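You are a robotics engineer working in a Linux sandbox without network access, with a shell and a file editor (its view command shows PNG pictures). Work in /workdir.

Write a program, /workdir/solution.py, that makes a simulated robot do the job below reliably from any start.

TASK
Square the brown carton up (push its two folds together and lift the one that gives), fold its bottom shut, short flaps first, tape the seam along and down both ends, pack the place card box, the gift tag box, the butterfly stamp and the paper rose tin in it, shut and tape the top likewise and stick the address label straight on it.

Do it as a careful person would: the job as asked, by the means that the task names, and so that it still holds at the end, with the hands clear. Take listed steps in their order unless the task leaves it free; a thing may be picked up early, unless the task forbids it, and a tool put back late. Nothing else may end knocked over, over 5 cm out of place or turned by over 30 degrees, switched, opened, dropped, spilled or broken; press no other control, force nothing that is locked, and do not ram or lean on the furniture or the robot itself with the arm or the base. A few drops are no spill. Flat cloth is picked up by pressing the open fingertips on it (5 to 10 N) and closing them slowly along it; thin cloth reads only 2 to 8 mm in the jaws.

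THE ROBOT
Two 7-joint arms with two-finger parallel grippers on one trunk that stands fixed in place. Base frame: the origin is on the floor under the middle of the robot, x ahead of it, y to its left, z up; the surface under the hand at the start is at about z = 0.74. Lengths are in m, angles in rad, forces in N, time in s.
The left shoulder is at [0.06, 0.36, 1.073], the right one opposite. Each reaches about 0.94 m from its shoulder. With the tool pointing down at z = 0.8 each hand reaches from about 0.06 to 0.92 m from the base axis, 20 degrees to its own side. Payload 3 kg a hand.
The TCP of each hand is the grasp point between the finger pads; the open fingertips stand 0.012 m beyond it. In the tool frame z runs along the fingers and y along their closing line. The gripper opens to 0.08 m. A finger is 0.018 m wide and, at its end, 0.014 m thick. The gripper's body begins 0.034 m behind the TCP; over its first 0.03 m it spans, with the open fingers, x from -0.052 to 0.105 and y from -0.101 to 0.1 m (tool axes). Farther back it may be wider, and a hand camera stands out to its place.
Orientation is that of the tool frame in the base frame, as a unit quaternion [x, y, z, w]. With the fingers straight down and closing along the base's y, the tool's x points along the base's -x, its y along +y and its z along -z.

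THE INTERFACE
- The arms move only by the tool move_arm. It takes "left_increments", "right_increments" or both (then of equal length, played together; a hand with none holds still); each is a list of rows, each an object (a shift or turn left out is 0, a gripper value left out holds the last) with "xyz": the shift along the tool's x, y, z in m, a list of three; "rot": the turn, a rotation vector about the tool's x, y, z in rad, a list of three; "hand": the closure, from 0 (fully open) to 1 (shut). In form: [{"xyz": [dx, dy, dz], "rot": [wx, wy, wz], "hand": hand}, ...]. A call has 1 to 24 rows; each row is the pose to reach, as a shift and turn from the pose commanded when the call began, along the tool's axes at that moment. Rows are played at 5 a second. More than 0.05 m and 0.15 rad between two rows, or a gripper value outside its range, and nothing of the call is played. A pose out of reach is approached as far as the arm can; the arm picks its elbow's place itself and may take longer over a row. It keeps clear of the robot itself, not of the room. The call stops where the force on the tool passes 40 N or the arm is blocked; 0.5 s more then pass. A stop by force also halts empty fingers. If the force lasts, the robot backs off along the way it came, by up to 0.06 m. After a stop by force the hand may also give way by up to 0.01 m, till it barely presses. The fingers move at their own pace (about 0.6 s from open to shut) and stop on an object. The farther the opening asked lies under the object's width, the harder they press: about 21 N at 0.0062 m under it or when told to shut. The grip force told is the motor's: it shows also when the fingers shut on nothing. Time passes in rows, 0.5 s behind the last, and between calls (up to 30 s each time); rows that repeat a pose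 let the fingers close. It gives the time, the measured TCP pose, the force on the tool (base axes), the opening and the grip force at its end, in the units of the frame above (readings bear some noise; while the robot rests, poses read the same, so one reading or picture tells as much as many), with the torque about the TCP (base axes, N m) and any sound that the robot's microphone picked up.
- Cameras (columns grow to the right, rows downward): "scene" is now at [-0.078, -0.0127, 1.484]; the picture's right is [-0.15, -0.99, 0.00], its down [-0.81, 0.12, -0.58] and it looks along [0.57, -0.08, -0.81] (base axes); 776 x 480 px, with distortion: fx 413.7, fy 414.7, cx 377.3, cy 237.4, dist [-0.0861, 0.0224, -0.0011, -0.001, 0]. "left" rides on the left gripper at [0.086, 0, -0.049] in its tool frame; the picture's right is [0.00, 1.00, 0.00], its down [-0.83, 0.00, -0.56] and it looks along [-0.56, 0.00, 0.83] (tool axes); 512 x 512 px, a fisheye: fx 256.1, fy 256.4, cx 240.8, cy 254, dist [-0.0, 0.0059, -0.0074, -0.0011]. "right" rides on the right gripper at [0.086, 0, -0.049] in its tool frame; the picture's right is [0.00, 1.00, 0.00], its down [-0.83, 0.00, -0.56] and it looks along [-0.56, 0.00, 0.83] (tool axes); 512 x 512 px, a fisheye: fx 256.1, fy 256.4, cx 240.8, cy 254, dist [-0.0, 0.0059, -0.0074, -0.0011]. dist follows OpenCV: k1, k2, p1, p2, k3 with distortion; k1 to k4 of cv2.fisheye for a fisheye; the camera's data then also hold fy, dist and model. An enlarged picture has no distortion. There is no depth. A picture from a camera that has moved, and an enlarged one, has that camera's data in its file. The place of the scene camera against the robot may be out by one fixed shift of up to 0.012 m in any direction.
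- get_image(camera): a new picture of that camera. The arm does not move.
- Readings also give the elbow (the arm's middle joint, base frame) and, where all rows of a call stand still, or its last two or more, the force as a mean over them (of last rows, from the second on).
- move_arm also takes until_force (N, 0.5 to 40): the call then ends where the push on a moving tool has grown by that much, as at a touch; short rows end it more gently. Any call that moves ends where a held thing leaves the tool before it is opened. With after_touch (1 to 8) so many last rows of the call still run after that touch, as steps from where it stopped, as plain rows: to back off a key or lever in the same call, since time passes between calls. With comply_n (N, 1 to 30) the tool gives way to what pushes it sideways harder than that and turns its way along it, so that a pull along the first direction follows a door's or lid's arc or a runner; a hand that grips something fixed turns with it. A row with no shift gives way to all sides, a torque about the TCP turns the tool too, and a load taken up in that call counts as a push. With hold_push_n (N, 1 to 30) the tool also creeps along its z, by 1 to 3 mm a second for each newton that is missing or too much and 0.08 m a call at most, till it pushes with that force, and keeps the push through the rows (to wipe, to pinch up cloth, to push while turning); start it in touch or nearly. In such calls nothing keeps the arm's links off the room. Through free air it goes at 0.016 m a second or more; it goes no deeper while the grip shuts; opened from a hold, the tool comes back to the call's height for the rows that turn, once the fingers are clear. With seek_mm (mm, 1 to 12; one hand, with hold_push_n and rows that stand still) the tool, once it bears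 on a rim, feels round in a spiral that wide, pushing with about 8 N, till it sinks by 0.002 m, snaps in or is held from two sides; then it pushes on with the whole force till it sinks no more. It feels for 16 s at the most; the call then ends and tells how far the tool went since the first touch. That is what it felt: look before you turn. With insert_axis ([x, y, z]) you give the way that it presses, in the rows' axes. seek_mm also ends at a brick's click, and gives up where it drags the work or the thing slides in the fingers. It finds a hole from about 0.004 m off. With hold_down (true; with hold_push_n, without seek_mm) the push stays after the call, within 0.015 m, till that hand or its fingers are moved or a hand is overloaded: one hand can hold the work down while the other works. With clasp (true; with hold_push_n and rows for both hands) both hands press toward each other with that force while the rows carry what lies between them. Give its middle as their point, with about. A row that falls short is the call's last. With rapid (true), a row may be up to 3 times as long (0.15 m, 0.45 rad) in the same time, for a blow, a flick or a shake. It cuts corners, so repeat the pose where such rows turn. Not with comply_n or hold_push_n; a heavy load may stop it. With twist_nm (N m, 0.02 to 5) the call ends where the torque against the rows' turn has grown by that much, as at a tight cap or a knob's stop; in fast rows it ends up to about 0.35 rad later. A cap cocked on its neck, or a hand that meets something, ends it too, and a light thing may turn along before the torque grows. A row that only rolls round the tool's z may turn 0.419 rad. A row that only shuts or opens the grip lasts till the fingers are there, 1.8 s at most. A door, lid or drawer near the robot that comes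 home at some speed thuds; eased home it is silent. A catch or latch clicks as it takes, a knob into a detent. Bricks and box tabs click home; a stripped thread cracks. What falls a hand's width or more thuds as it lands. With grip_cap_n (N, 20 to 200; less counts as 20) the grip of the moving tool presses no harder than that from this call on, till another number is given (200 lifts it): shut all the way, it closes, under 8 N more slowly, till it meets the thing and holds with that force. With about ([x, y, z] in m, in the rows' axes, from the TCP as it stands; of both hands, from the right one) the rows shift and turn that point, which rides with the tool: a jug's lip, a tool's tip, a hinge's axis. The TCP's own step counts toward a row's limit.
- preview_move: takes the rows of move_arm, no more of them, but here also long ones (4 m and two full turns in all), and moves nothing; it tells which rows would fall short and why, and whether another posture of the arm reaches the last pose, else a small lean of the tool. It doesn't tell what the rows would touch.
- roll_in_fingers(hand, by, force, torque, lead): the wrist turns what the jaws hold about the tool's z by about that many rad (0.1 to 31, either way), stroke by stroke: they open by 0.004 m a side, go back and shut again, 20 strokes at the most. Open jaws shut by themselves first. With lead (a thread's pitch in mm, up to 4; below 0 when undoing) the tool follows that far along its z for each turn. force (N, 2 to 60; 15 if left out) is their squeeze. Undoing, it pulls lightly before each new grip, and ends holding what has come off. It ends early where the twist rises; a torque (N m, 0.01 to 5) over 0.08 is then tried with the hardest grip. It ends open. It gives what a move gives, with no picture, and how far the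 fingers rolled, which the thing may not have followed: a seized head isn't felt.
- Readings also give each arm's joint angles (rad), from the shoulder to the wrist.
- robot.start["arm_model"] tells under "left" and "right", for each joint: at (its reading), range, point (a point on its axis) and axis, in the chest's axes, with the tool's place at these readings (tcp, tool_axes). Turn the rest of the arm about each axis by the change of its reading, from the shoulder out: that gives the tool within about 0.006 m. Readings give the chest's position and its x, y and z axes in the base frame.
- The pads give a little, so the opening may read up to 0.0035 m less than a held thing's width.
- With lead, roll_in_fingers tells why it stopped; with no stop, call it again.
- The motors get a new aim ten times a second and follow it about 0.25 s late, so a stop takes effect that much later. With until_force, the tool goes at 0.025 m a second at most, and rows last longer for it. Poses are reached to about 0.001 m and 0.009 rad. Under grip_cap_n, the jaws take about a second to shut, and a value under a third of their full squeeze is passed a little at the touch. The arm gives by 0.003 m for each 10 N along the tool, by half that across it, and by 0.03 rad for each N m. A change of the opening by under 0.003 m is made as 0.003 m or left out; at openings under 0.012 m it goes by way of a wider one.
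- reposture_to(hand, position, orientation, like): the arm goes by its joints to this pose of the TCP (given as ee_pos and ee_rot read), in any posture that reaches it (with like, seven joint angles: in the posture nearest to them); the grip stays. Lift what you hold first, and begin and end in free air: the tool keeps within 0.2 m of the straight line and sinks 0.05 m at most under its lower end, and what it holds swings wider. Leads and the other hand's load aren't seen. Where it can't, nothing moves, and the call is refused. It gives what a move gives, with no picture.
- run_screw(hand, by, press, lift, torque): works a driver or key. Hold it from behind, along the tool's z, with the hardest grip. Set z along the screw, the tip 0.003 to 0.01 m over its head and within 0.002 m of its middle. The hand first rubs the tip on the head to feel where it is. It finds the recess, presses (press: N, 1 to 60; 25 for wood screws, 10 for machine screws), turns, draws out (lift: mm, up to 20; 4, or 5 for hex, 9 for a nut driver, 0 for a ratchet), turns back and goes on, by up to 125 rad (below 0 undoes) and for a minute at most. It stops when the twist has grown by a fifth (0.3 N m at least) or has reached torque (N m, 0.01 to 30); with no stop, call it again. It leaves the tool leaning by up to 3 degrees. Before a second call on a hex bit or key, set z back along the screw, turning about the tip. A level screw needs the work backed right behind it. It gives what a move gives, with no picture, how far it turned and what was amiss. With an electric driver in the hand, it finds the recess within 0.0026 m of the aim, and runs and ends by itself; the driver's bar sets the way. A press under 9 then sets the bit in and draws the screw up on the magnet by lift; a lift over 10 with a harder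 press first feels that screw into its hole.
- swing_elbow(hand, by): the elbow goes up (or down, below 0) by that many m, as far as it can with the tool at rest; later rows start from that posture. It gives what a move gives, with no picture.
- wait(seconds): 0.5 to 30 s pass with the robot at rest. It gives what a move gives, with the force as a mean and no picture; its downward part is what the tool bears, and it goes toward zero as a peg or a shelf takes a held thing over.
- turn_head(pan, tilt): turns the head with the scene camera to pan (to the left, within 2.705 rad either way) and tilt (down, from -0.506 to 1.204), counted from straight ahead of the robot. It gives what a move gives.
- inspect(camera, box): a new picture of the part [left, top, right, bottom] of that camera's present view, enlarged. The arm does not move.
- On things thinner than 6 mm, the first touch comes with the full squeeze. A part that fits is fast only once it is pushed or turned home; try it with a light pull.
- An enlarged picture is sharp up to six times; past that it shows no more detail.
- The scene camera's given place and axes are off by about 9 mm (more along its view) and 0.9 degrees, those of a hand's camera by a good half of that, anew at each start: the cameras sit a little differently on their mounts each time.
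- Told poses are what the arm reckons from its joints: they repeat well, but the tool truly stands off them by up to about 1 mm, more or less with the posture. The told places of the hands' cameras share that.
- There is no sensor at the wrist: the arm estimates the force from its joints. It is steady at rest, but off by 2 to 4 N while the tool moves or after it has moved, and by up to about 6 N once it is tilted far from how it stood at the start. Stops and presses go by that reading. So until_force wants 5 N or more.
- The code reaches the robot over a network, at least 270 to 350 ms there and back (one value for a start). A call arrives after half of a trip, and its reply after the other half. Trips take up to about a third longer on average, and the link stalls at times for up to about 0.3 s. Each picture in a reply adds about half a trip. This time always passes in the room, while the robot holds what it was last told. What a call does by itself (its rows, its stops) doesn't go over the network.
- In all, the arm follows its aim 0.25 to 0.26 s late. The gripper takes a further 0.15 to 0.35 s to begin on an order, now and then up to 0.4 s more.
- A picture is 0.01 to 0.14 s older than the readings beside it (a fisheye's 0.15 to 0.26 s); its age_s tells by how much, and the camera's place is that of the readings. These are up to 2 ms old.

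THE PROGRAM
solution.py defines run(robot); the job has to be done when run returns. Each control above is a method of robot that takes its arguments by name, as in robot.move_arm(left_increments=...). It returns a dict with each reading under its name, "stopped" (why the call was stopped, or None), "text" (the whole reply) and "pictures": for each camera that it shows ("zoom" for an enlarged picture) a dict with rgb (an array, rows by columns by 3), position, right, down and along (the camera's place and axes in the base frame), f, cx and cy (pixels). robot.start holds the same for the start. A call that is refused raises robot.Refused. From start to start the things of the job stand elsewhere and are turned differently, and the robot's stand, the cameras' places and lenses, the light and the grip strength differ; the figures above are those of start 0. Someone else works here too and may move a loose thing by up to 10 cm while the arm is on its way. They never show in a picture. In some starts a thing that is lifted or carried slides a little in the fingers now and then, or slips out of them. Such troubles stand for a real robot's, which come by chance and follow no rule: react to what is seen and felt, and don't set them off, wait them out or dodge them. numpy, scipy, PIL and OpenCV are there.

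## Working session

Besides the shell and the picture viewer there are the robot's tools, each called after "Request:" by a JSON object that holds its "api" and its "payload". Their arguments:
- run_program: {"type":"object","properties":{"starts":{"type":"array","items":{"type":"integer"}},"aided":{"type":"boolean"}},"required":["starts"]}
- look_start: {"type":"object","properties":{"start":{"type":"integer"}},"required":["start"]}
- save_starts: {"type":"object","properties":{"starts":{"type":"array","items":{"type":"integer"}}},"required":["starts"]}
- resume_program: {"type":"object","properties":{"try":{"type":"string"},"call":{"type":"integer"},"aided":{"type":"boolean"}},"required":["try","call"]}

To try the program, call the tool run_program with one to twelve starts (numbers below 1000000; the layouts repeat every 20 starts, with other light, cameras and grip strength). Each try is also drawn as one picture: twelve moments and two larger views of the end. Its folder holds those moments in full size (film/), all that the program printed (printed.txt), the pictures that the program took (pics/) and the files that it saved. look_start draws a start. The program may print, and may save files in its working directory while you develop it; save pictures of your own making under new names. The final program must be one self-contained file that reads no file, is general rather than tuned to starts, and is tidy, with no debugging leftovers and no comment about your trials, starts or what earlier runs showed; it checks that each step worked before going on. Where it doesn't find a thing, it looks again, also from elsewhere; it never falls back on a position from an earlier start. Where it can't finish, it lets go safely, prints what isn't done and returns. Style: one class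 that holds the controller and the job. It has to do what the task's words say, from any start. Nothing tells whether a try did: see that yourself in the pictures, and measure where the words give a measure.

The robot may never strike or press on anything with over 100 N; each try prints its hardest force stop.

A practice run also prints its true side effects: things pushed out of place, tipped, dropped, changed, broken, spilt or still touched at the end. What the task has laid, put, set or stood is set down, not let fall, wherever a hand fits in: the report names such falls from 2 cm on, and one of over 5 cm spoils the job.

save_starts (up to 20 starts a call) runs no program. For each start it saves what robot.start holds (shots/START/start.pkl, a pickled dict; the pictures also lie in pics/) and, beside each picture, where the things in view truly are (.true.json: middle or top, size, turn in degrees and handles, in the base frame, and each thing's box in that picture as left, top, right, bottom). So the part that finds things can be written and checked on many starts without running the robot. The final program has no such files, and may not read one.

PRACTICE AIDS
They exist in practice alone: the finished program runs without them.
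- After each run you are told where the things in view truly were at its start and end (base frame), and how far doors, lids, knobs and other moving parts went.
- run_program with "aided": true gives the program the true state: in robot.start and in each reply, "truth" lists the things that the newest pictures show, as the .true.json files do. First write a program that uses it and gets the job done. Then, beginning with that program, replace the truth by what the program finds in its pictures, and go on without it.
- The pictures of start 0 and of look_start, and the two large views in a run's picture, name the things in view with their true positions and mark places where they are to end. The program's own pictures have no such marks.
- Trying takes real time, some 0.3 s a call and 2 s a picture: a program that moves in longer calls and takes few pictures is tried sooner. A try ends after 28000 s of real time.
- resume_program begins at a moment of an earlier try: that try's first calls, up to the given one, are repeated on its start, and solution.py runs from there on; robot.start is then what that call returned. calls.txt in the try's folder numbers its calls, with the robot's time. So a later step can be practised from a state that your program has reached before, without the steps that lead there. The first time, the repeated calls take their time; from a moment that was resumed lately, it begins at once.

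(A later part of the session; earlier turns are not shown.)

Request:
{"api": "run_program", "payload": {"starts": [322,325,326,327,328,310,311,312,315,317], "aided": false}}

```text
start 322: the program ran to its end; ended at 1214 s after 543 calls; force stops 0; side effects: none; picture: runs/135_start322/film.png
truly, at the start (base frame, m): brown carton middle [0.574, 0.091, 0.742], turned -74.0 degrees; place card box middle [0.564, 0.462, 0.762], turned -24.0 degrees; brown carton inside top [0.531, 0.079, 0.818], turned -74.0 degrees; gift tag box middle [0.651, 0.426, 0.76], turned -24.0 degrees; butterfly stamp middle [0.511, 0.341, 0.759], turned -19.0 degrees; paper rose tin middle [0.597, 0.303, 0.762], turned -24.0 degrees; address label middle [0.543, -0.468, 0.815], turned -89.0 degrees; brown carton back bottom flap middle [0.53, -0.078, 0.751], turned to 0.0 degrees (shut 90.0, open 0.0); order board middle [0.582, 0.386, 0.743], turned -24.0 degrees; brown carton back wall middle [0.616, -0.053, 0.751], turned to 178.0 degrees (shut 90.0, open 0.0); brown carton front bottom flap middle [0.489, 0.066, 0.742], turned to 0.0 degrees (shut 90.0, open 0.0); brown carton left bottom flap middle [0.483, 0.101, 0.748], turned to 0.0 degrees (shut 90.0, open 0.0); brown carton left wall middle [0.565, 0.125, 0.748], turned to 2.0 degrees (shut 90.0, open 0.0); brown carton back top flap middle [0.701, -0.029, 0.751], turned to 0.0 degrees (shut 90.0, open 0.0); red parcel tape gun middle [0.572, -0.292, 0.769], turned -2.0 degrees; brown carton front top flap middle [0.66, 0.115, 0.742], turned to 0.0 degrees (shut 90.0, open 0.0)
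truly, at the end (base frame, m): brown carton middle [0.622, 0.056, 0.792], turned -108.0 degrees; paper rose tin middle [0.53, 0.081, 0.82], turned 123.0 degrees; address label middle [0.581, 0.065, 0.845], turned -18.0 degrees; label feeder middle [0.568, -0.467, 0.777], turned -89.0 degrees; red parcel tape gun middle [0.577, -0.276, 0.769], turned 4.0 degrees; order board middle [0.582, 0.386, 0.743], turned -24.0 degrees; brown carton left top flap middle [0.572, 0.146, 0.839], turned to 90.0 degrees (shut 90.0, open 0.0); brown carton left wall middle [0.582, 0.183, 0.792], turned to 87.5 degrees (shut 90.0, open 0.0); brown carton back top flap middle [0.51, 0.085, 0.843], turned to 90.1 degrees (shut 90.0, open 0.0); brown carton front top flap middle [0.586, 0.068, 0.843], turned to 90.3 degrees (shut 90.0, open 0.0); brown carton back wall middle [0.474, 0.097, 0.793], turned to 92.5 degrees (shut 90.0, open 0.0)
truly, parts that move: brown carton back bottom flap turns from 90 (shut) to 0 (open) degrees: 0 at the start, 0 to 90.3 on the way, 89.9 at the end; brown carton back wall turns from 90 (shut) to 0 (open) degrees: 178 at the start, 45.3 to 178 on the way, 92.5 at the end; brown carton front bottom flap turns from 90 (shut) to 0 (open) degrees: 0 at the start, 0 to 90.3 on the way, 90 at the end; brown carton left bottom flap turns from 90 (shut) to 0 (open) degrees: 0 at the start, 0 to 169 on the way, 89.7 at the end; brown carton left wall turns from 90 (shut) to 0 (open) degrees: 2 at the start, 2 to 134.7 on the way, 87.5 at the end; brown carton back top flap turns from 90 (shut) to 0 (open) degrees: 0 at the start, -88.3 to 90.3 on the way, 90.1 at the end; brown carton front top flap turns from 90 (shut) to 0 (open) degrees: 0 at the start,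 -86.7 to 90.3 on the way, 90.3 at the end; brown carton left top flap turns from 90 (shut) to 0 (open) degrees: 0 at the start, 0 to 164.9 on the way, 90 at the end
The job is done.

start 325: the program ran to its end; ended at 1289 s after 595 calls; force stops 0; side effects: none; picture: runs/135_start325/film.png
truly, at the start (base frame, m): brown carton middle [0.494, 0.221, 0.742], turned -97.0 degrees; place card box middle [0.544, 0.445, 0.762], turned -170.0 degrees; brown carton inside top [0.449, 0.227, 0.818], turned -97.0 degrees; gift tag box middle [0.452, 0.427, 0.76], turned -170.0 degrees; butterfly stamp middle [0.522, 0.576, 0.759], turned -165.0 degrees; paper rose tin middle [0.429, 0.56, 0.762], turned -170.0 degrees; address label middle [0.433, -0.347, 0.815], turned -128.0 degrees; brown carton back top flap middle [0.564, 0.062, 0.751], turned to 0.0 degrees (shut 90.0, open 0.0); brown carton back wall middle [0.476, 0.073, 0.751], turned to 178.0 degrees (shut 90.0, open 0.0); order board middle [0.488, 0.499, 0.743], turned -170.0 degrees; carton leaflet middle [0.797, 0.157, 0.873], turned -86.0 degrees; red parcel tape gun middle [0.504, -0.174, 0.769], turned 10.0 degrees; brown carton front top flap middle [0.582, 0.211, 0.742], turned to 0.0 degrees (shut 90.0, open 0.0); brown carton back bottom flap middle [0.387, 0.083, 0.751], turned to 0.0 degrees (shut 90.0, open 0.0); brown carton left top flap middle [0.582, 0.246, 0.748], turned to 0.0 degrees (shut 90.0, open 0.0); brown carton left bottom flap middle [0.413, 0.266, 0.748], turned to 0.0 degrees (shut 90.0, open 0.0)
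truly, at the end (base frame, m): brown carton middle [0.571, 0.141, 0.792], turned -106.0 degrees; address label middle [0.527, 0.145, 0.845], turned 164.0 degrees; brown carton left top flap middle [0.519, 0.23, 0.839], turned to 89.9 degrees (shut 90.0, open 0.0); brown carton left wall middle [0.528, 0.267, 0.792], turned to 87.5 degrees (shut 90.0, open 0.0); label feeder middle [0.454, -0.363, 0.777], turned -127.0 degrees; brown carton front top flap middle [0.534, 0.152, 0.843], turned to 90.2 degrees (shut 90.0, open 0.0); brown carton back top flap middle [0.458, 0.168, 0.843], turned to 90.1 degrees (shut 90.0, open 0.0); order board middle [0.488, 0.499, 0.743], turned -170.0 degrees; carton leaflet middle [0.797, 0.157, 0.873], turned -86.0 degrees; red parcel tape gun middle [0.5, -0.163, 0.769], turned 15.0 degrees; brown carton back wall middle [0.422, 0.179, 0.792], turned to 92.5 degrees (shut 90.0, open 0.0); brown carton right top flap middle [0.474, 0.09, 0.839], turned to 89.9 degrees (shut 90.0, open 0.0); tea towel middle [0.745, -0.636, 0.756], its own corners [[0.72, -0.563, 0.741], [0.617, -0.659, 0.741], [0.862, -0.689, 0.744], [0.793, -0.521, 0.742]], 28% lying open; brown carton back bottom flap middle [0.458, 0.168, 0.742], turned to 90.0 degrees (shut 90.0, open 0.0)
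truly, parts that move: brown carton back top flap turns from 90 (shut) to 0 (open) degrees: 0 at the start, -85.4 to 90.3 on the way, 90.1 at the end; brown carton back wall turns from 90 (shut) to 0 (open) degrees: 178 at the start, 45.9 to 178 on the way, 92.5 at the end; brown carton front top flap turns from 90 (shut) to 0 (open) degrees: 0 at the start, -86.1 to 90.3 on the way, 90.2 at the end; brown carton back bottom flap turns from 90 (shut) to 0 (open) degrees: 0 at the start, 0 to 90.3 on the way, 90 at the end; brown carton left top flap turns from 90 (shut) to 0 (open) degrees: 0 at the start, 0 to 165.1 on the way, 89.9 at the end; brown carton left bottom flap turns from 90 (shut) to 0 (open) degrees: 0 at the start, 0 to 167.8 on the way, 89.7 at the end; brown carton left wall turns from 90 (shut) to 0 (open) degrees: 2 at the start, 2 to 134.1 on the way, 87.5 at the end; brown carton front bottom flap turns from 90 (shut) to 0 (open) degrees: 0 at the start, 0 to 90.3 on the way, 90 at the end
Trouble: the gun slipped out of the right hand.
The job is done.

start 326: the program ran to its end; ended at 1348 s after 613 calls; force stops 1, the hardest at 40 N; side effects: none; picture: runs/135_start326/film.png
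truly, at the start (base frame, m): brown carton middle [0.59, 0.062, 0.742], turned -88.0 degrees; place card box middle [0.641, 0.423, 0.762], turned -14.0 degrees; brown carton inside top [0.545, 0.06, 0.818], turned -88.0 degrees; gift tag box middle [0.733, 0.404, 0.76], turned -14.0 degrees; butterfly stamp middle [0.61, 0.295, 0.759], turned -9.0 degrees; paper rose tin middle [0.701, 0.273, 0.762], turned -14.0 degrees; address label middle [0.587, -0.504, 0.815], turned -124.0 degrees; brown carton back bottom flap middle [0.505, -0.091, 0.751], turned to 0.0 degrees (shut 90.0, open 0.0); brown carton back wall middle [0.594, -0.088, 0.751], turned to 178.0 degrees (shut 90.0, open 0.0); brown carton back top flap middle [0.683, -0.086, 0.751], turned to 0.0 degrees (shut 90.0, open 0.0); red parcel tape gun middle [0.623, -0.334, 0.769], turned -1.0 degrees; brown carton front bottom flap middle [0.501, 0.059, 0.742], turned to 0.0 degrees (shut 90.0, open 0.0); brown carton left bottom flap middle [0.504, 0.094, 0.748], turned to 0.0 degrees (shut 90.0, open 0.0); brown carton left wall middle [0.589, 0.097, 0.748], turned to 2.0 degrees (shut 90.0, open 0.0); brown carton front top flap middle [0.679, 0.064, 0.742], turned to 0.0 degrees (shut 90.0, open 0.0); order board middle [0.672, 0.352, 0.743], turned -14.0 degrees
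truly, at the end (base frame, m): brown carton middle [0.64, 0.018, 0.792], turned -109.0 degrees; paper rose tin middle [0.552, 0.042, 0.82], turned 163.0 degrees; address label middle [0.6, 0.036, 0.845], turned -18.0 degrees; label feeder middle [0.609, -0.519, 0.777], turned -124.0 degrees; red parcel tape gun middle [0.634, -0.311, 0.769], turned 3.0 degrees; order board middle [0.672, 0.352, 0.743], turned -14.0 degrees; brown carton left top flap middle [0.591, 0.108, 0.839], turned to 89.9 degrees (shut 90.0, open 0.0); brown carton left wall middle [0.602, 0.145, 0.792], turned to 87.5 degrees (shut 90.0, open 0.0); brown carton back top flap middle [0.529, 0.048, 0.843], turned to 90.1 degrees (shut 90.0, open 0.0); brown carton front top flap middle [0.604, 0.03, 0.843], turned to 90.2 degrees (shut 90.0, open 0.0); brown carton right top flap middle [0.541, -0.03, 0.838], turned to 91.2 degrees (shut 90.0, open 0.0); brown carton right wall middle [0.53, -0.067, 0.792], turned to 87.5 degrees (shut 90.0, open 0.0)
truly, parts that move: brown carton back bottom flap turns from 90 (shut) to 0 (open) degrees: 0 at the start, 0 to 90.3 on the way, 89.9 at the end; brown carton back wall turns from 90 (shut) to 0 (open) degrees: 178 at the start, 46.1 to 178 on the way, 92.5 at the end; brown carton back top flap turns from 90 (shut) to 0 (open) degrees: 0 at the start, -87.7 to 90.3 on the way, 90.1 at the end; brown carton front bottom flap turns from 90 (shut) to 0 (open) degrees: 0 at the start, 0 to 90.3 on the way, 89.9 at the end; brown carton left bottom flap turns from 90 (shut) to 0 (open) degrees: 0 at the start, 0 to 168 on the way, 89.7 at the end; brown carton left wall turns from 90 (shut) to 0 (open) degrees: 2 at the start, 2 to 133.9 on the way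, 87.5 at the end; brown carton front top flap turns from 90 (shut) to 0 (open) degrees: 0 at the start, -86.8 to 90.3 on the way, 90.2 at the end; brown carton right bottom flap turns from 90 (shut) to 0 (open) degrees: -0 at the start, -0 to 166.5 on the way, 89.7 at the end
Trouble: stopped in row 4 (left hand): the force on the tool passed its limit at 40 N (the readings are from after the stop); the commanded pose is now the measured one.
The job is done.

start 327: the program ran to its end; ended at 1246 s after 556 calls; force stops 0; side effects: none; picture: runs/135_start327/film.png
truly, at the start (base frame, m): brown carton middle [0.51, 0.07, 0.742], turned -90.0 degrees; place card box middle [0.523, 0.368, 0.762], turned 101.0 degrees; brown carton inside top [0.465, 0.07, 0.818], turned -90.0 degrees; gift tag box middle [0.502, 0.46, 0.76], turned 101.0 degrees; butterfly stamp middle [0.653, 0.393, 0.759], turned 106.0 degrees; paper rose tin middle [0.635, 0.486, 0.762], turned 101.0 degrees; address label middle [0.544, -0.435, 0.815], turned -90.0 degrees; brown carton back wall middle [0.51, -0.08, 0.751], turned to 178.0 degrees (shut 90.0, open 0.0); brown carton back top flap middle [0.599, -0.08, 0.751], turned to 0.0 degrees (shut 90.0, open 0.0); brown carton front top flap middle [0.599, 0.07, 0.742], turned to 0.0 degrees (shut 90.0, open 0.0); brown carton left wall middle [0.51, 0.105, 0.748], turned to 2.0 degrees (shut 90.0, open 0.0); brown carton back bottom flap middle [0.421, -0.08, 0.751], turned to 0.0 degrees (shut 90.0, open 0.0); brown carton left top flap middle [0.595, 0.105, 0.748], turned to 0.0 degrees (shut 90.0, open 0.0); brown carton front bottom flap middle [0.421, 0.07, 0.742], turned to 0.0 degrees (shut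 90.0, open 0.0); brown carton left bottom flap middle [0.425, 0.105, 0.748], turned to 0.0 degrees (shut 90.0, open 0.0); order board middle [0.575, 0.426, 0.743], turned 101.0 degrees
truly, at the end (base frame, m): brown carton middle [0.584, 0.109, 0.792], turned -107.0 degrees; paper rose tin middle [0.495, 0.134, 0.819], turned -81.0 degrees; address label middle [0.546, 0.121, 0.845], turned -16.0 degrees; label feeder middle [0.57, -0.435, 0.777], turned -90.0 degrees; brown carton left top flap middle [0.532, 0.2, 0.839], turned to 90.0 degrees (shut 90.0, open 0.0); brown carton left wall middle [0.543, 0.237, 0.792], turned to 88.5 degrees (shut 90.0, open 0.0); order board middle [0.575, 0.426, 0.743], turned 101.0 degrees; red parcel tape gun middle [0.514, -0.241, 0.769], turned 6.0 degrees; brown carton front top flap middle [0.547, 0.12, 0.843], turned to 90.3 degrees (shut 90.0, open 0.0); brown carton back top flap middle [0.472, 0.139, 0.843], turned to 90.1 degrees (shut 90.0, open 0.0); brown carton back wall middle [0.436, 0.151, 0.792], turned to 91.5 degrees (shut 90.0, open 0.0); brown carton right top flap middle [0.487, 0.06, 0.839], turned to 90.6 degrees (shut 90.0, open 0.0); brown carton back bottom flap middle [0.472, 0.139, 0.742], turned to 90.0 degrees (shut 90.0, open 0.0)
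truly, parts that move: brown carton back wall turns from 90 (shut) to 0 (open) degrees: 178 at the start, 45.3 to 178 on the way, 91.5 at the end; brown carton back top flap turns from 90 (shut) to 0 (open) degrees: 0 at the start, -87.2 to 90.3 on the way, 90.1 at the end; brown carton front top flap turns from 90 (shut) to 0 (open) degrees: 0 at the start, -86.8 to 90.3 on the way, 90.3 at the end; brown carton left wall turns from 90 (shut) to 0 (open) degrees: 2 at the start, 2 to 134.7 on the way, 88.5 at the end; brown carton back bottom flap turns from 90 (shut) to 0 (open) degrees: 0 at the start, 0 to 90.4 on the way, 90 at the end; brown carton left top flap turns from 90 (shut) to 0 (open) degrees: 0 at the start, 0 to 166.2 on the way, 90 at the end; brown carton front bottom flap turns from 90 (shut) to 0 (open) degrees: 0 at the start, 0 to 90.4 on the way, 90 at the end; brown carton left bottom flap turns from 90 (shut) to 0 (open) degrees: 0 at the start, 0 to 172 on the way, 89.7 at the end
Trouble: the gift tag box slipped out of the left hand.
The job is done.

start 328: the program ran to its end; ended at 1196 s after 532 calls; force stops 0; side effects: none; picture: runs/135_start328/film.png
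truly, at the start (base frame, m): brown carton middle [0.583, 0.092, 0.742], turned -121.0 degrees; place card box middle [0.566, 0.493, 0.762], turned -17.0 degrees; brown carton inside top [0.545, 0.115, 0.818], turned -121.0 degrees; gift tag box middle [0.657, 0.468, 0.76], turned -17.0 degrees; butterfly stamp middle [0.528, 0.367, 0.759], turned -12.0 degrees; paper rose tin middle [0.618, 0.339, 0.762], turned -17.0 degrees; address label middle [0.521, -0.468, 0.815], turned -83.0 degrees; brown carton back wall middle [0.506, -0.037, 0.751], turned to 178.0 degrees (shut 90.0, open 0.0); brown carton back bottom flap middle [0.43, 0.009, 0.751], turned to 0.0 degrees (shut 90.0, open 0.0); brown carton right bottom flap middle [0.415, -0.023, 0.744], turned to -0.0 degrees (shut 90.0, open 0.0); brown carton back top flap middle [0.583, -0.082, 0.751], turned to 0.0 degrees (shut 90.0, open 0.0); order board middle [0.593, 0.42, 0.743], turned -17.0 degrees; red parcel tape gun middle [0.567, -0.263, 0.769], turned 7.0 degrees; brown carton front bottom flap middle [0.507, 0.138, 0.742], turned to 0.0 degrees (shut 90.0, open 0.0); brown carton front top flap middle [0.659, 0.047, 0.742], turned to 0.0 degrees (shut 90.0, open 0.0); brown carton left wall middle [0.601, 0.122, 0.748], turned to 2.0 degrees (shut 90.0, open 0.0)
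truly, at the end (base frame, m): brown carton middle [0.59, 0.064, 0.792], turned -108.0 degrees; paper rose tin middle [0.501, 0.09, 0.82], turned 160.0 degrees; address label middle [0.553, 0.073, 0.845], turned -18.0 degrees; label feeder middle [0.547, -0.465, 0.777], turned -83.0 degrees; order board middle [0.593, 0.42, 0.743], turned -17.0 degrees; red parcel tape gun middle [0.567, -0.265, 0.769], turned 6.0 degrees; brown carton left top flap middle [0.541, 0.155, 0.839], turned to 90.0 degrees (shut 90.0, open 0.0); brown carton left wall middle [0.552, 0.192, 0.792], turned to 87.5 degrees (shut 90.0, open 0.0); brown carton front top flap middle [0.554, 0.076, 0.843], turned to 90.3 degrees (shut 90.0, open 0.0); brown carton back top flap middle [0.479, 0.095, 0.843], turned to 90.1 degrees (shut 90.0, open 0.0); brown carton back wall middle [0.443, 0.107, 0.793], turned to 92.5 degrees (shut 90.0, open 0.0)
truly, parts that move: brown carton back wall turns from 90 (shut) to 0 (open) degrees: 178 at the start, 45.8 to 178 on the way, 92.5 at the end; brown carton back bottom flap turns from 90 (shut) to 0 (open) degrees: 0 at the start, 0 to 90.3 on the way, 89.9 at the end; brown carton right bottom flap turns from 90 (shut) to 0 (open) degrees: -0 at the start, -0 to 165.9 on the way, 89.7 at the end; brown carton back top flap turns from 90 (shut) to 0 (open) degrees: 0 at the start, -86.1 to 90.3 on the way, 90.1 at the end; brown carton front bottom flap turns from 90 (shut) to 0 (open) degrees: 0 at the start, 0 to 90.3 on the way, 90 at the end; brown carton front top flap turns from 90 (shut) to 0 (open) degrees: 0 at the start, -86.6 to 90.3 on the way, 90.3 at the end; brown carton left wall turns from 90 (shut) to 0 (open) degrees: 2 at the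 start, 2 to 134.2 on the way, 87.5 at the end; brown carton left bottom flap turns from 90 (shut) to 0 (open) degrees: 0 at the start, 0 to 171.1 on the way, 89.7 at the end
The job is done.

start 310: the program ran to its end; ended at 1261 s after 540 calls; force stops 1, the hardest at 40 N; side effects: oc gun is still touched; picture: runs/135_start310/film.png
truly, at the start (base frame, m): brown carton middle [0.439, 0.207, 0.742], turned -79.0 degrees; place card box middle [0.638, 0.53, 0.762], turned -140.0 degrees; brown carton inside top [0.395, 0.198, 0.818], turned -79.0 degrees; gift tag box middle [0.568, 0.467, 0.76], turned -140.0 degrees; butterfly stamp middle [0.553, 0.631, 0.759], turned -135.0 degrees; paper rose tin middle [0.481, 0.571, 0.762], turned -140.0 degrees; address label middle [0.406, -0.306, 0.815], turned -82.0 degrees; brown carton back wall middle [0.468, 0.06, 0.751], turned to 178.0 degrees (shut 90.0, open 0.0); brown carton back top flap middle [0.555, 0.078, 0.751], turned to -0.0 degrees (shut 90.0, open 0.0); brown carton back bottom flap middle [0.381, 0.043, 0.751], turned to 0.0 degrees (shut 90.0, open 0.0); red parcel tape gun middle [0.414, -0.124, 0.769], turned -12.0 degrees; carton leaflet middle [0.705, 0.156, 0.873], turned -89.0 degrees; order board middle [0.562, 0.547, 0.743], turned -140.0 degrees; brown carton front top flap middle [0.526, 0.225, 0.742], turned to 0.0 degrees (shut 90.0, open 0.0); brown carton left wall middle [0.432, 0.242, 0.748], turned to 2.0 degrees (shut 90.0, open 0.0); brown carton front bottom flap middle [0.352, 0.19, 0.742], turned to 0.0 degrees (shut 90.0, open 0.0)
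truly, at the end (base frame, m): brown carton middle [0.356, 0.246, 0.792], turned 74.0 degrees; paper rose tin middle [0.441, 0.228, 0.819], turned -140.0 degrees; address label middle [0.406, -0.306, 0.815], turned -82.0 degrees; brown carton right top flap middle [0.452, 0.298, 0.839], turned to 90.2 degrees (shut 90.0, open 0.0); brown carton back top flap middle [0.476, 0.218, 0.866], turned to 53.3 degrees (shut 90.0, open 0.0); brown carton right wall middle [0.462, 0.336, 0.792], turned to 87.5 degrees (shut 90.0, open 0.0); brown carton front top flap middle [0.386, 0.238, 0.866], turned to 53.3 degrees (shut 90.0, open 0.0); brown carton back wall middle [0.506, 0.21, 0.792], turned to 92.5 degrees (shut 90.0, open 0.0); label feeder middle [0.432, -0.302, 0.777], turned -82.0 degrees; carton leaflet middle [0.705, 0.156, 0.873], turned -89.0 degrees; order board middle [0.563, 0.547, 0.743], turned -140.0 degrees; brown carton right bottom flap middle [0.452, 0.298, 0.745], turned to 89.7 degrees (shut 90.0, open 0.0); tea towel middle [0.695, -0.585, 0.756], its own corners [[0.67, -0.513, 0.741], [0.567, -0.609, 0.741], [0.812, -0.639, 0.744], [0.743, -0.47, 0.742]], 28% lying open; brown carton left top flap middle [0.41, 0.157, 0.84], turned to 88.8 degrees (shut 90.0, open 0.0); brown carton back bottom flap middle [0.469, 0.22, 0.742], turned to 90.0 degrees (shut 90.0, open 0.0); brown carton front bottom flap middle [0.393, 0.235, 0.742], turned to 90.0 degrees (shut 90.0, open 0.0)
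truly, parts that move: brown carton back wall turns from 90 (shut) to 0 (open) degrees: 178 at the start, 45.4 to 178 on the way, 92.5 at the end; brown carton back top flap turns from 90 (shut) to 0 (open) degrees: -0 at the start, -86.2 to 90.3 on the way, 53.3 at the end; brown carton back bottom flap turns from 90 (shut) to 0 (open) degrees: 0 at the start, 0 to 90.3 on the way, 90 at the end; brown carton front top flap turns from 90 (shut) to 0 (open) degrees: 0 at the start, -86 to 90.3 on the way, 53.3 at the end; brown carton left wall turns from 90 (shut) to 0 (open) degrees: 2 at the start, 2 to 134.6 on the way, 87.5 at the end; brown carton front bottom flap turns from 90 (shut) to 0 (open) degrees: 0 at the start, 0 to 90.3 on the way, 90 at the end; brown carton left top flap turns from 90 (shut) to 0 (open) degrees: 0 at the start, 0 to 164.6 on the way, 88.8 at the end; brown carton right bottom flap turns from 90 (shut) to 0 (open) degrees: -0 at the start, -0 to 165.6 on the way, 89.7 at the end
Trouble: stopped in row 3 (left hand): the force on the tool passed its limit at 40 N (the readings are from after the stop); the commanded pose is now the measured one.
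Trouble: the gun slipped out of the right hand.
Trouble: the gun could not be moved.
Trouble: the gun could not be moved.
Not done: tape the top, stick the label on.

start 311: the program ran to its end; ended at 1199 s after 537 calls; force stops 0; side effects: none; picture: runs/135_start311/film.png
truly, at the start (base frame, m): brown carton middle [0.634, 0.079, 0.742], turned -90.0 degrees; place card box middle [0.631, 0.294, 0.762], turned 123.0 degrees; brown carton inside top [0.589, 0.079, 0.818], turned -90.0 degrees; gift tag box middle [0.578, 0.372, 0.76], turned 123.0 degrees; butterfly stamp middle [0.742, 0.365, 0.759], turned 128.0 degrees; paper rose tin middle [0.691, 0.445, 0.762], turned 123.0 degrees; address label middle [0.632, -0.492, 0.815], turned -112.0 degrees; brown carton back bottom flap middle [0.544, -0.071, 0.751], turned to 0.0 degrees (shut 90.0, open 0.0); brown carton back wall middle [0.632, -0.071, 0.751], turned to 178.0 degrees (shut 90.0, open 0.0); brown carton back top flap middle [0.721, -0.072, 0.751], turned to 0.0 degrees (shut 90.0, open 0.0); order board middle [0.658, 0.367, 0.743], turned 123.0 degrees; red parcel tape gun middle [0.626, -0.315, 0.769], turned -7.0 degrees; brown carton front bottom flap middle [0.545, 0.079, 0.742], turned to 0.0 degrees (shut 90.0, open 0.0); brown carton left bottom flap middle [0.549, 0.114, 0.748], turned to 0.0 degrees (shut 90.0, open 0.0); brown carton left wall middle [0.634, 0.114, 0.748], turned to 2.0 degrees (shut 90.0, open 0.0); brown carton front top flap middle [0.722, 0.078, 0.742], turned to 0.0 degrees (shut 90.0, open 0.0)
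truly, at the end (base frame, m): brown carton middle [0.635, 0.045, 0.792], turned -108.0 degrees; paper rose tin middle [0.544, 0.067, 0.82], turned -60.0 degrees; address label middle [0.599, 0.062, 0.845], turned -17.0 degrees; label feeder middle [0.656, -0.502, 0.777], turned -112.0 degrees; red parcel tape gun middle [0.626, -0.323, 0.769], turned -7.0 degrees; order board middle [0.658, 0.367, 0.743], turned 123.0 degrees; brown carton left top flap middle [0.585, 0.135, 0.839], turned to 90.0 degrees (shut 90.0, open 0.0); brown carton left wall middle [0.595, 0.172, 0.792], turned to 87.5 degrees (shut 90.0, open 0.0); brown carton back top flap middle [0.524, 0.074, 0.843], turned to 90.1 degrees (shut 90.0, open 0.0); brown carton front top flap middle [0.599, 0.057, 0.843], turned to 90.3 degrees (shut 90.0, open 0.0); brown carton back wall middle [0.487, 0.086, 0.793], turned to 92.5 degrees (shut 90.0, open 0.0)
truly, parts that move: brown carton back bottom flap turns from 90 (shut) to 0 (open) degrees: 0 at the start, 0 to 90.3 on the way, 90 at the end; brown carton back wall turns from 90 (shut) to 0 (open) degrees: 178 at the start, 45.4 to 178 on the way, 92.5 at the end; brown carton back top flap turns from 90 (shut) to 0 (open) degrees: 0 at the start, -85.9 to 90.3 on the way, 90.1 at the end; brown carton front bottom flap turns from 90 (shut) to 0 (open) degrees: 0 at the start, 0 to 90.3 on the way, 90 at the end; brown carton left bottom flap turns from 90 (shut) to 0 (open) degrees: 0 at the start, 0 to 169.5 on the way, 89.7 at the end; brown carton left wall turns from 90 (shut) to 0 (open) degrees: 2 at the start, 2 to 134.6 on the way, 87.5 at the end; brown carton front top flap turns from 90 (shut) to 0 (open) degrees: 0 at the start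, -87 to 90.3 on the way, 90.3 at the end; brown carton right wall turns from 90 (shut) to 0 (open) degrees: 2 at the start, 2 to 90.5 on the way, 87.5 at the end
The job is done.

start 312: the program ran to its end; ended at 707 s after 302 calls; force stops 1, the hardest at 40 N; side effects: oc gun on the floor; picture: runs/135_start312/film.png
truly, at the start (base frame, m): brown carton middle [0.487, 0.25, 0.742], turned -83.0 degrees; place card box middle [0.551, 0.504, 0.762], turned 99.0 degrees; brown carton inside top [0.443, 0.245, 0.818], turned -83.0 degrees; gift tag box middle [0.534, 0.597, 0.76], turned 99.0 degrees; butterfly stamp middle [0.681, 0.524, 0.759], turned 104.0 degrees; paper rose tin middle [0.667, 0.617, 0.762], turned 99.0 degrees; address label middle [0.476, -0.317, 0.815], turned -105.0 degrees; brown carton back bottom flap middle [0.416, 0.091, 0.751], turned to 0.0 degrees (shut 90.0, open 0.0); order board middle [0.605, 0.56, 0.743], turned 99.0 degrees; brown carton back wall middle [0.505, 0.101, 0.751], turned to 178.0 degrees (shut 90.0, open 0.0); red parcel tape gun middle [0.477, -0.132, 0.769], turned 10.0 degrees; brown carton left wall middle [0.483, 0.285, 0.748], turned to 2.0 degrees (shut 90.0, open 0.0); brown carton left bottom flap middle [0.399, 0.275, 0.748], turned to 0.0 degrees (shut 90.0, open 0.0); brown carton back top flap middle [0.593, 0.111, 0.751], turned to 0.0 degrees (shut 90.0, open 0.0); brown carton left top flap middle [0.568, 0.295, 0.748], turned to 0.0 degrees (shut 90.0, open 0.0); brown carton front bottom flap middle [0.399, 0.24, 0.742], turned to 0.0 degrees (shut 90.0, open 0.0)
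truly, at the end (base frame, m): brown carton middle [0.625, 0.212, 0.866], turned 77.0 degrees; place card box middle [0.551, 0.504, 0.762], turned 99.0 degrees; brown carton inside top [0.55, 0.229, 0.911], turned 77.0 degrees; gift tag box middle [0.534, 0.597, 0.76], turned 99.0 degrees; butterfly stamp middle [0.681, 0.524, 0.759], turned 104.0 degrees; paper rose tin middle [0.667, 0.617, 0.762], turned 99.0 degrees; address label middle [0.476, -0.317, 0.815], turned -105.0 degrees; brown carton back bottom flap middle [0.513, 0.244, 0.917], turned to 90.3 degrees (shut 90.0, open 0.0); brown carton right bottom flap middle [0.565, 0.304, 0.912], turned to 92.2 degrees (shut 90.0, open 0.0); brown carton front bottom flap middle [0.587, 0.22, 0.917], turned to 90.3 degrees (shut 90.0, open 0.0); brown carton left bottom flap middle [0.535, 0.16, 0.913], turned to 90.0 degrees (shut 90.0, open 0.0); brown carton right wall middle [0.575, 0.341, 0.866], turned to 87.4 degrees (shut 90.0, open 0.0); brown carton back wall middle [0.476, 0.252, 0.866], turned to 92.6 degrees (shut 90.0, open 0.0); brown carton left wall middle [0.525, 0.123, 0.866], turned to 87.4 degrees (shut 90.0, open 0.0); brown carton back top flap middle [0.476, 0.252, 0.778], turned to -0.8 degrees (shut 90.0, open 0.0); brown carton front top flap middle [0.623, 0.212, 0.778], turned to 2.0 degrees (shut 90.0, open 0.0)
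truly, parts that move: brown carton back bottom flap turns from 90 (shut) to 0 (open) degrees: 0 at the start, 0 to 90.3 on the way, 90.3 at the end; brown carton back wall turns from 90 (shut) to 0 (open) degrees: 178 at the start, 45.6 to 178 on the way, 92.6 at the end; brown carton left wall turns from 90 (shut) to 0 (open) degrees: 2 at the start, 2 to 134.4 on the way, 87.4 at the end; brown carton left bottom flap turns from 90 (shut) to 0 (open) degrees: 0 at the start, 0 to 166.6 on the way, 90 at the end; brown carton back top flap turns from 90 (shut) to 0 (open) degrees: 0 at the start, -1 to 1.6 on the way, -0.8 at the end; brown carton left top flap turns from 90 (shut) to 0 (open) degrees: 0 at the start, 0 to 0 on the way, 0 at the end; brown carton front bottom flap turns from 90 (shut) to 0 (open) degrees: 0 at the start, 0 to 90.3 on the way, 90.3 at the end; brown carton front top flap turns from 90 (shut) to 0 (open) degrees: 0 at the start, 0 to 2 on the way, 2 at the end
Trouble: stopped in row 5 (left hand): the force on the tool passed its limit at 40 N (the readings are from after the stop); the commanded pose is now the measured one.
Trouble: the right hand found nothing to press on.
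Trouble in letting go: the gun slipped out of the right hand.
Trouble in letting go: stopped in row 7 (right hand): the arm was blocked; the commanded pose is now the measured one.
Trouble in letting go: stopped in row 4 (right hand): the arm was blocked; the commanded pose is now the measured one.
Not done: tape the bottom, turn the carton over, spread the top flaps, pack the place card box, pack the gift tag box, pack the butterfly stamp, pack the paper rose tin, fold the top shut, tape the top, stick the label on.

start 315: the program ran to its end; ended at 1235 s after 555 calls; force stops 1, the hardest at 40 N; side effects: none; picture: runs/135_start315/film.png
truly, at the start (base frame, m): brown carton middle [0.49, 0.012, 0.742], turned -77.0 degrees; place card box middle [0.546, 0.298, 0.762], turned 94.0 degrees; brown carton inside top [0.447, 0.001, 0.818], turned -77.0 degrees; gift tag box middle [0.537, 0.391, 0.76], turned 94.0 degrees; butterfly stamp middle [0.677, 0.306, 0.759], turned 99.0 degrees; paper rose tin middle [0.672, 0.4, 0.762], turned 94.0 degrees; address label middle [0.538, -0.516, 0.815], turned -81.0 degrees; order board middle [0.605, 0.348, 0.743], turned 94.0 degrees; carton leaflet middle [0.76, -0.045, 0.873], turned -87.0 degrees; brown carton back top flap middle [0.611, -0.114, 0.751], turned to -0.0 degrees (shut 90.0, open 0.0); brown carton back wall middle [0.525, -0.134, 0.751], turned to 178.0 degrees (shut 90.0, open 0.0); brown carton left top flap middle [0.565, 0.065, 0.748], turned to 0.0 degrees (shut 90.0, open 0.0); brown carton left wall middle [0.482, 0.046, 0.748], turned to 2.0 degrees (shut 90.0, open 0.0); brown carton back bottom flap middle [0.438, -0.155, 0.751], turned to 0.0 degrees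 (shut 90.0, open 0.0); red parcel tape gun middle [0.56, -0.345, 0.769], turned -3.0 degrees; brown carton front top flap middle [0.577, 0.032, 0.742], turned to 0.0 degrees (shut 90.0, open 0.0)
truly, at the end (base frame, m): brown carton middle [0.421, 0.095, 0.792], turned 104.0 degrees; paper rose tin middle [0.509, 0.119, 0.82], turned 122.0 degrees; address label middle [0.538, -0.516, 0.815], turned -81.0 degrees; red parcel tape gun middle [0.572, -0.332, 0.769], turned -3.0 degrees; label feeder middle [0.563, -0.512, 0.777], turned -81.0 degrees; order board middle [0.605, 0.348, 0.743], turned 94.0 degrees; brown carton right top flap middle [0.478, 0.189, 0.839], turned to 89.9 degrees (shut 90.0, open 0.0); brown carton right wall middle [0.467, 0.226, 0.793], turned to 87.4 degrees (shut 90.0, open 0.0); brown carton back top flap middle [0.531, 0.13, 0.843], turned to 90.2 degrees (shut 90.0, open 0.0); brown carton back wall middle [0.568, 0.139, 0.793], turned to 92.6 degrees (shut 90.0, open 0.0); brown carton front top flap middle [0.458, 0.105, 0.843], turned to 90.2 degrees (shut 90.0, open 0.0); brown carton left top flap middle [0.511, 0.046, 0.839], turned to 89.9 degrees (shut 90.0, open 0.0)
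truly, parts that move: brown carton back top flap turns from 90 (shut) to 0 (open) degrees: -0 at the start, -86.7 to 90.3 on the way, 90.2 at the end; brown carton back wall turns from 90 (shut) to 0 (open) degrees: 178 at the start, 45.3 to 178 on the way, 92.6 at the end; brown carton left top flap turns from 90 (shut) to 0 (open) degrees: 0 at the start, 0 to 166.7 on the way, 89.9 at the end; brown carton left wall turns from 90 (shut) to 0 (open) degrees: 2 at the start, 2 to 134.7 on the way, 87.4 at the end; brown carton back bottom flap turns from 90 (shut) to 0 (open) degrees: 0 at the start, 0 to 90.3 on the way, 89.9 at the end; brown carton front top flap turns from 90 (shut) to 0 (open) degrees: 0 at the start, -87.1 to 90.3 on the way, 90.2 at the end; brown carton right wall turns from 90 (shut) to 0 (open) degrees: 2 at the start, 2 to 90.3 on the way, 87.4 at the end; brown carton right top flap turns from 90 (shut) to 0 (open) degrees: -0 at the start, -0 to 167.6 on the way, 89.9 at the end
Trouble: stopped in row 7 (left hand): the force on the tool passed its limit at 40 N (the readings are from after the stop); the commanded pose is now the measured one.
Trouble: the place card box slipped out of the left hand.
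Trouble: stopped in row 15 (right hand): the arm was blocked (hand on something outside); the commanded pose is now the measured one.
Trouble: stopped in row 14 (right hand): the arm was blocked (hand on something outside); the commanded pose is now the measured one.
Trouble: stopped in row 15 (right hand): the arm was blocked (hand on something outside); the commanded pose is now the measured one.
Not done: tape the top, stick the label on.

start 317: the program ran to its end; ended at 1184 s after 544 calls; force stops 0; side effects: none; picture: runs/135_start317/film.png
truly, at the start (base frame, m): brown carton middle [0.529, 0.083, 0.742], turned -105.0 degrees; place card box middle [0.623, 0.389, 0.762], turned -81.0 degrees; brown carton inside top [0.486, 0.095, 0.818], turned -105.0 degrees; gift tag box middle [0.641, 0.297, 0.76], turned -81.0 degrees; butterfly stamp middle [0.493, 0.368, 0.759], turned -76.0 degrees; paper rose tin middle [0.508, 0.275, 0.762], turned -81.0 degrees; address label middle [0.572, -0.517, 0.815], turned -75.0 degrees; brown carton back top flap middle [0.576, -0.085, 0.751], turned to 0.0 degrees (shut 90.0, open 0.0); brown carton back wall middle [0.49, -0.062, 0.751], turned to 178.0 degrees (shut 90.0, open 0.0); order board middle [0.57, 0.333, 0.743], turned -81.0 degrees; red parcel tape gun middle [0.526, -0.306, 0.769], turned 2.0 degrees; brown carton left bottom flap middle [0.456, 0.139, 0.748], turned to 0.0 degrees (shut 90.0, open 0.0); brown carton back bottom flap middle [0.404, -0.039, 0.751], turned to 0.0 degrees (shut 90.0, open 0.0); brown carton front bottom flap middle [0.443, 0.106, 0.742], turned to 0.0 degrees (shut 90.0, open 0.0); brown carton left wall middle [0.538, 0.117, 0.748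], turned to 2.0 degrees (shut 90.0, open 0.0); brown carton front top flap middle [0.614, 0.06, 0.742], turned to 0.0 degrees (shut 90.0, open 0.0)
truly, at the end (base frame, m): brown carton middle [0.578, 0.04, 0.792], turned -108.0 degrees; paper rose tin middle [0.488, 0.064, 0.819], turned 171.0 degrees; address label middle [0.539, 0.052, 0.845], turned -19.0 degrees; label feeder middle [0.597, -0.511, 0.777], turned -75.0 degrees; red parcel tape gun middle [0.528, -0.312, 0.769], turned 2.0 degrees; order board middle [0.57, 0.333, 0.743], turned -81.0 degrees; brown carton left top flap middle [0.529, 0.13, 0.839], turned to 90.0 degrees (shut 90.0, open 0.0); brown carton left wall middle [0.539, 0.167, 0.792], turned to 87.5 degrees (shut 90.0, open 0.0); brown carton front top flap middle [0.542, 0.052, 0.843], turned to 90.3 degrees (shut 90.0, open 0.0); brown carton back top flap middle [0.466, 0.07, 0.843], turned to 90.1 degrees (shut 90.0, open 0.0)
truly, parts that move: brown carton back top flap turns from 90 (shut) to 0 (open) degrees: 0 at the start, -86.1 to 90.3 on the way, 90.1 at the end; brown carton back wall turns from 90 (shut) to 0 (open) degrees: 178 at the start, 45.8 to 178 on the way, 92.5 at the end; brown carton left bottom flap turns from 90 (shut) to 0 (open) degrees: 0 at the start, 0 to 165.1 on the way, 89.7 at the end; brown carton back bottom flap turns from 90 (shut) to 0 (open) degrees: 0 at the start, 0 to 90.3 on the way, 90 at the end; brown carton front bottom flap turns from 90 (shut) to 0 (open) degrees: 0 at the start, 0 to 90.3 on the way, 90 at the end; brown carton left wall turns from 90 (shut) to 0 (open) degrees: 2 at the start, 2 to 134.2 on the way, 87.5 at the end; brown carton front top flap turns from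 90 (shut) to 0 (open) degrees: 0 at the start, -85.6 to 90.3 on the way, 90.3 at the end; brown carton right top flap turns from 90 (shut) to 0 (open) degrees: -0 at the start, -0 to 168.2 on the way, 90 at the end
The job is done.
```

```bash
cd /workdir; for s in 310 312 315 326; do echo == $s; cat runs/135_start$s/printed.txt; grep -n -i -E "stop|block" runs/135_start$s/calls.txt | cut -c1-260 | head -30; done; head -5 runs/135_start310/calls.txt | cut -c1-250
```

```text
== 310
Trouble: stopped in row 3 (left hand): the force on the tool passed its limit at 40 N (the readings are from after the stop); the commanded pose is now the measured one.
Trouble: the gun slipped out of the right hand.
Trouble: the gun could not be moved.
Trouble: the gun could not be moved.
Not done: tape the top, stick the label on.
== 312
Trouble: stopped in row 5 (left hand): the force on the tool passed its limit at 40 N (the readings are from after the stop); the commanded pose is now the measured one.
Trouble: the right hand found nothing to press on.
Trouble in letting go: the gun slipped out of the right hand.
Trouble in letting go: stopped in row 7 (right hand): the arm was blocked; the commanded pose is now the measured one.
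Trouble in letting go: stopped in row 4 (right hand): the arm was blocked; the commanded pose is now the measured one.
Not done: tape the bottom, turn the carton over, spread the top flaps, pack the place card box, pack the gift tag box, pack the butterfly stamp, pack the paper rose tin, fold the top shut, tape the top, stick the label on.
== 315
Trouble: stopped in row 7 (left hand): the force on the tool passed its limit at 40 N (the readings are from after the stop); the commanded pose is now the measured one.
Trouble: the place card box slipped out of the left hand.
Trouble: stopped in row 15 (right hand): the arm was blocked (hand on something outside); the commanded pose is now the measured one.
Trouble: stopped in row 14 (right hand): the arm was blocked (hand on something outside); the commanded pose is now the measured one.
Trouble: stopped in row 15 (right hand): the arm was blocked (hand on something outside); the commanded pose is now the measured one.
Not done: tape the top, stick the label on.
== 326
Trouble: stopped in row 4 (left hand): the force on the tool passed its limit at 40 N (the readings are from after the stop); the commanded pose is now the measured one.
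The job is done.
1 1.3 s turn_head
2 3.1 s move_arm
3 7.2 s reposture_to
4 11.9 s reposture_to
5 12.9 s move_arm
```

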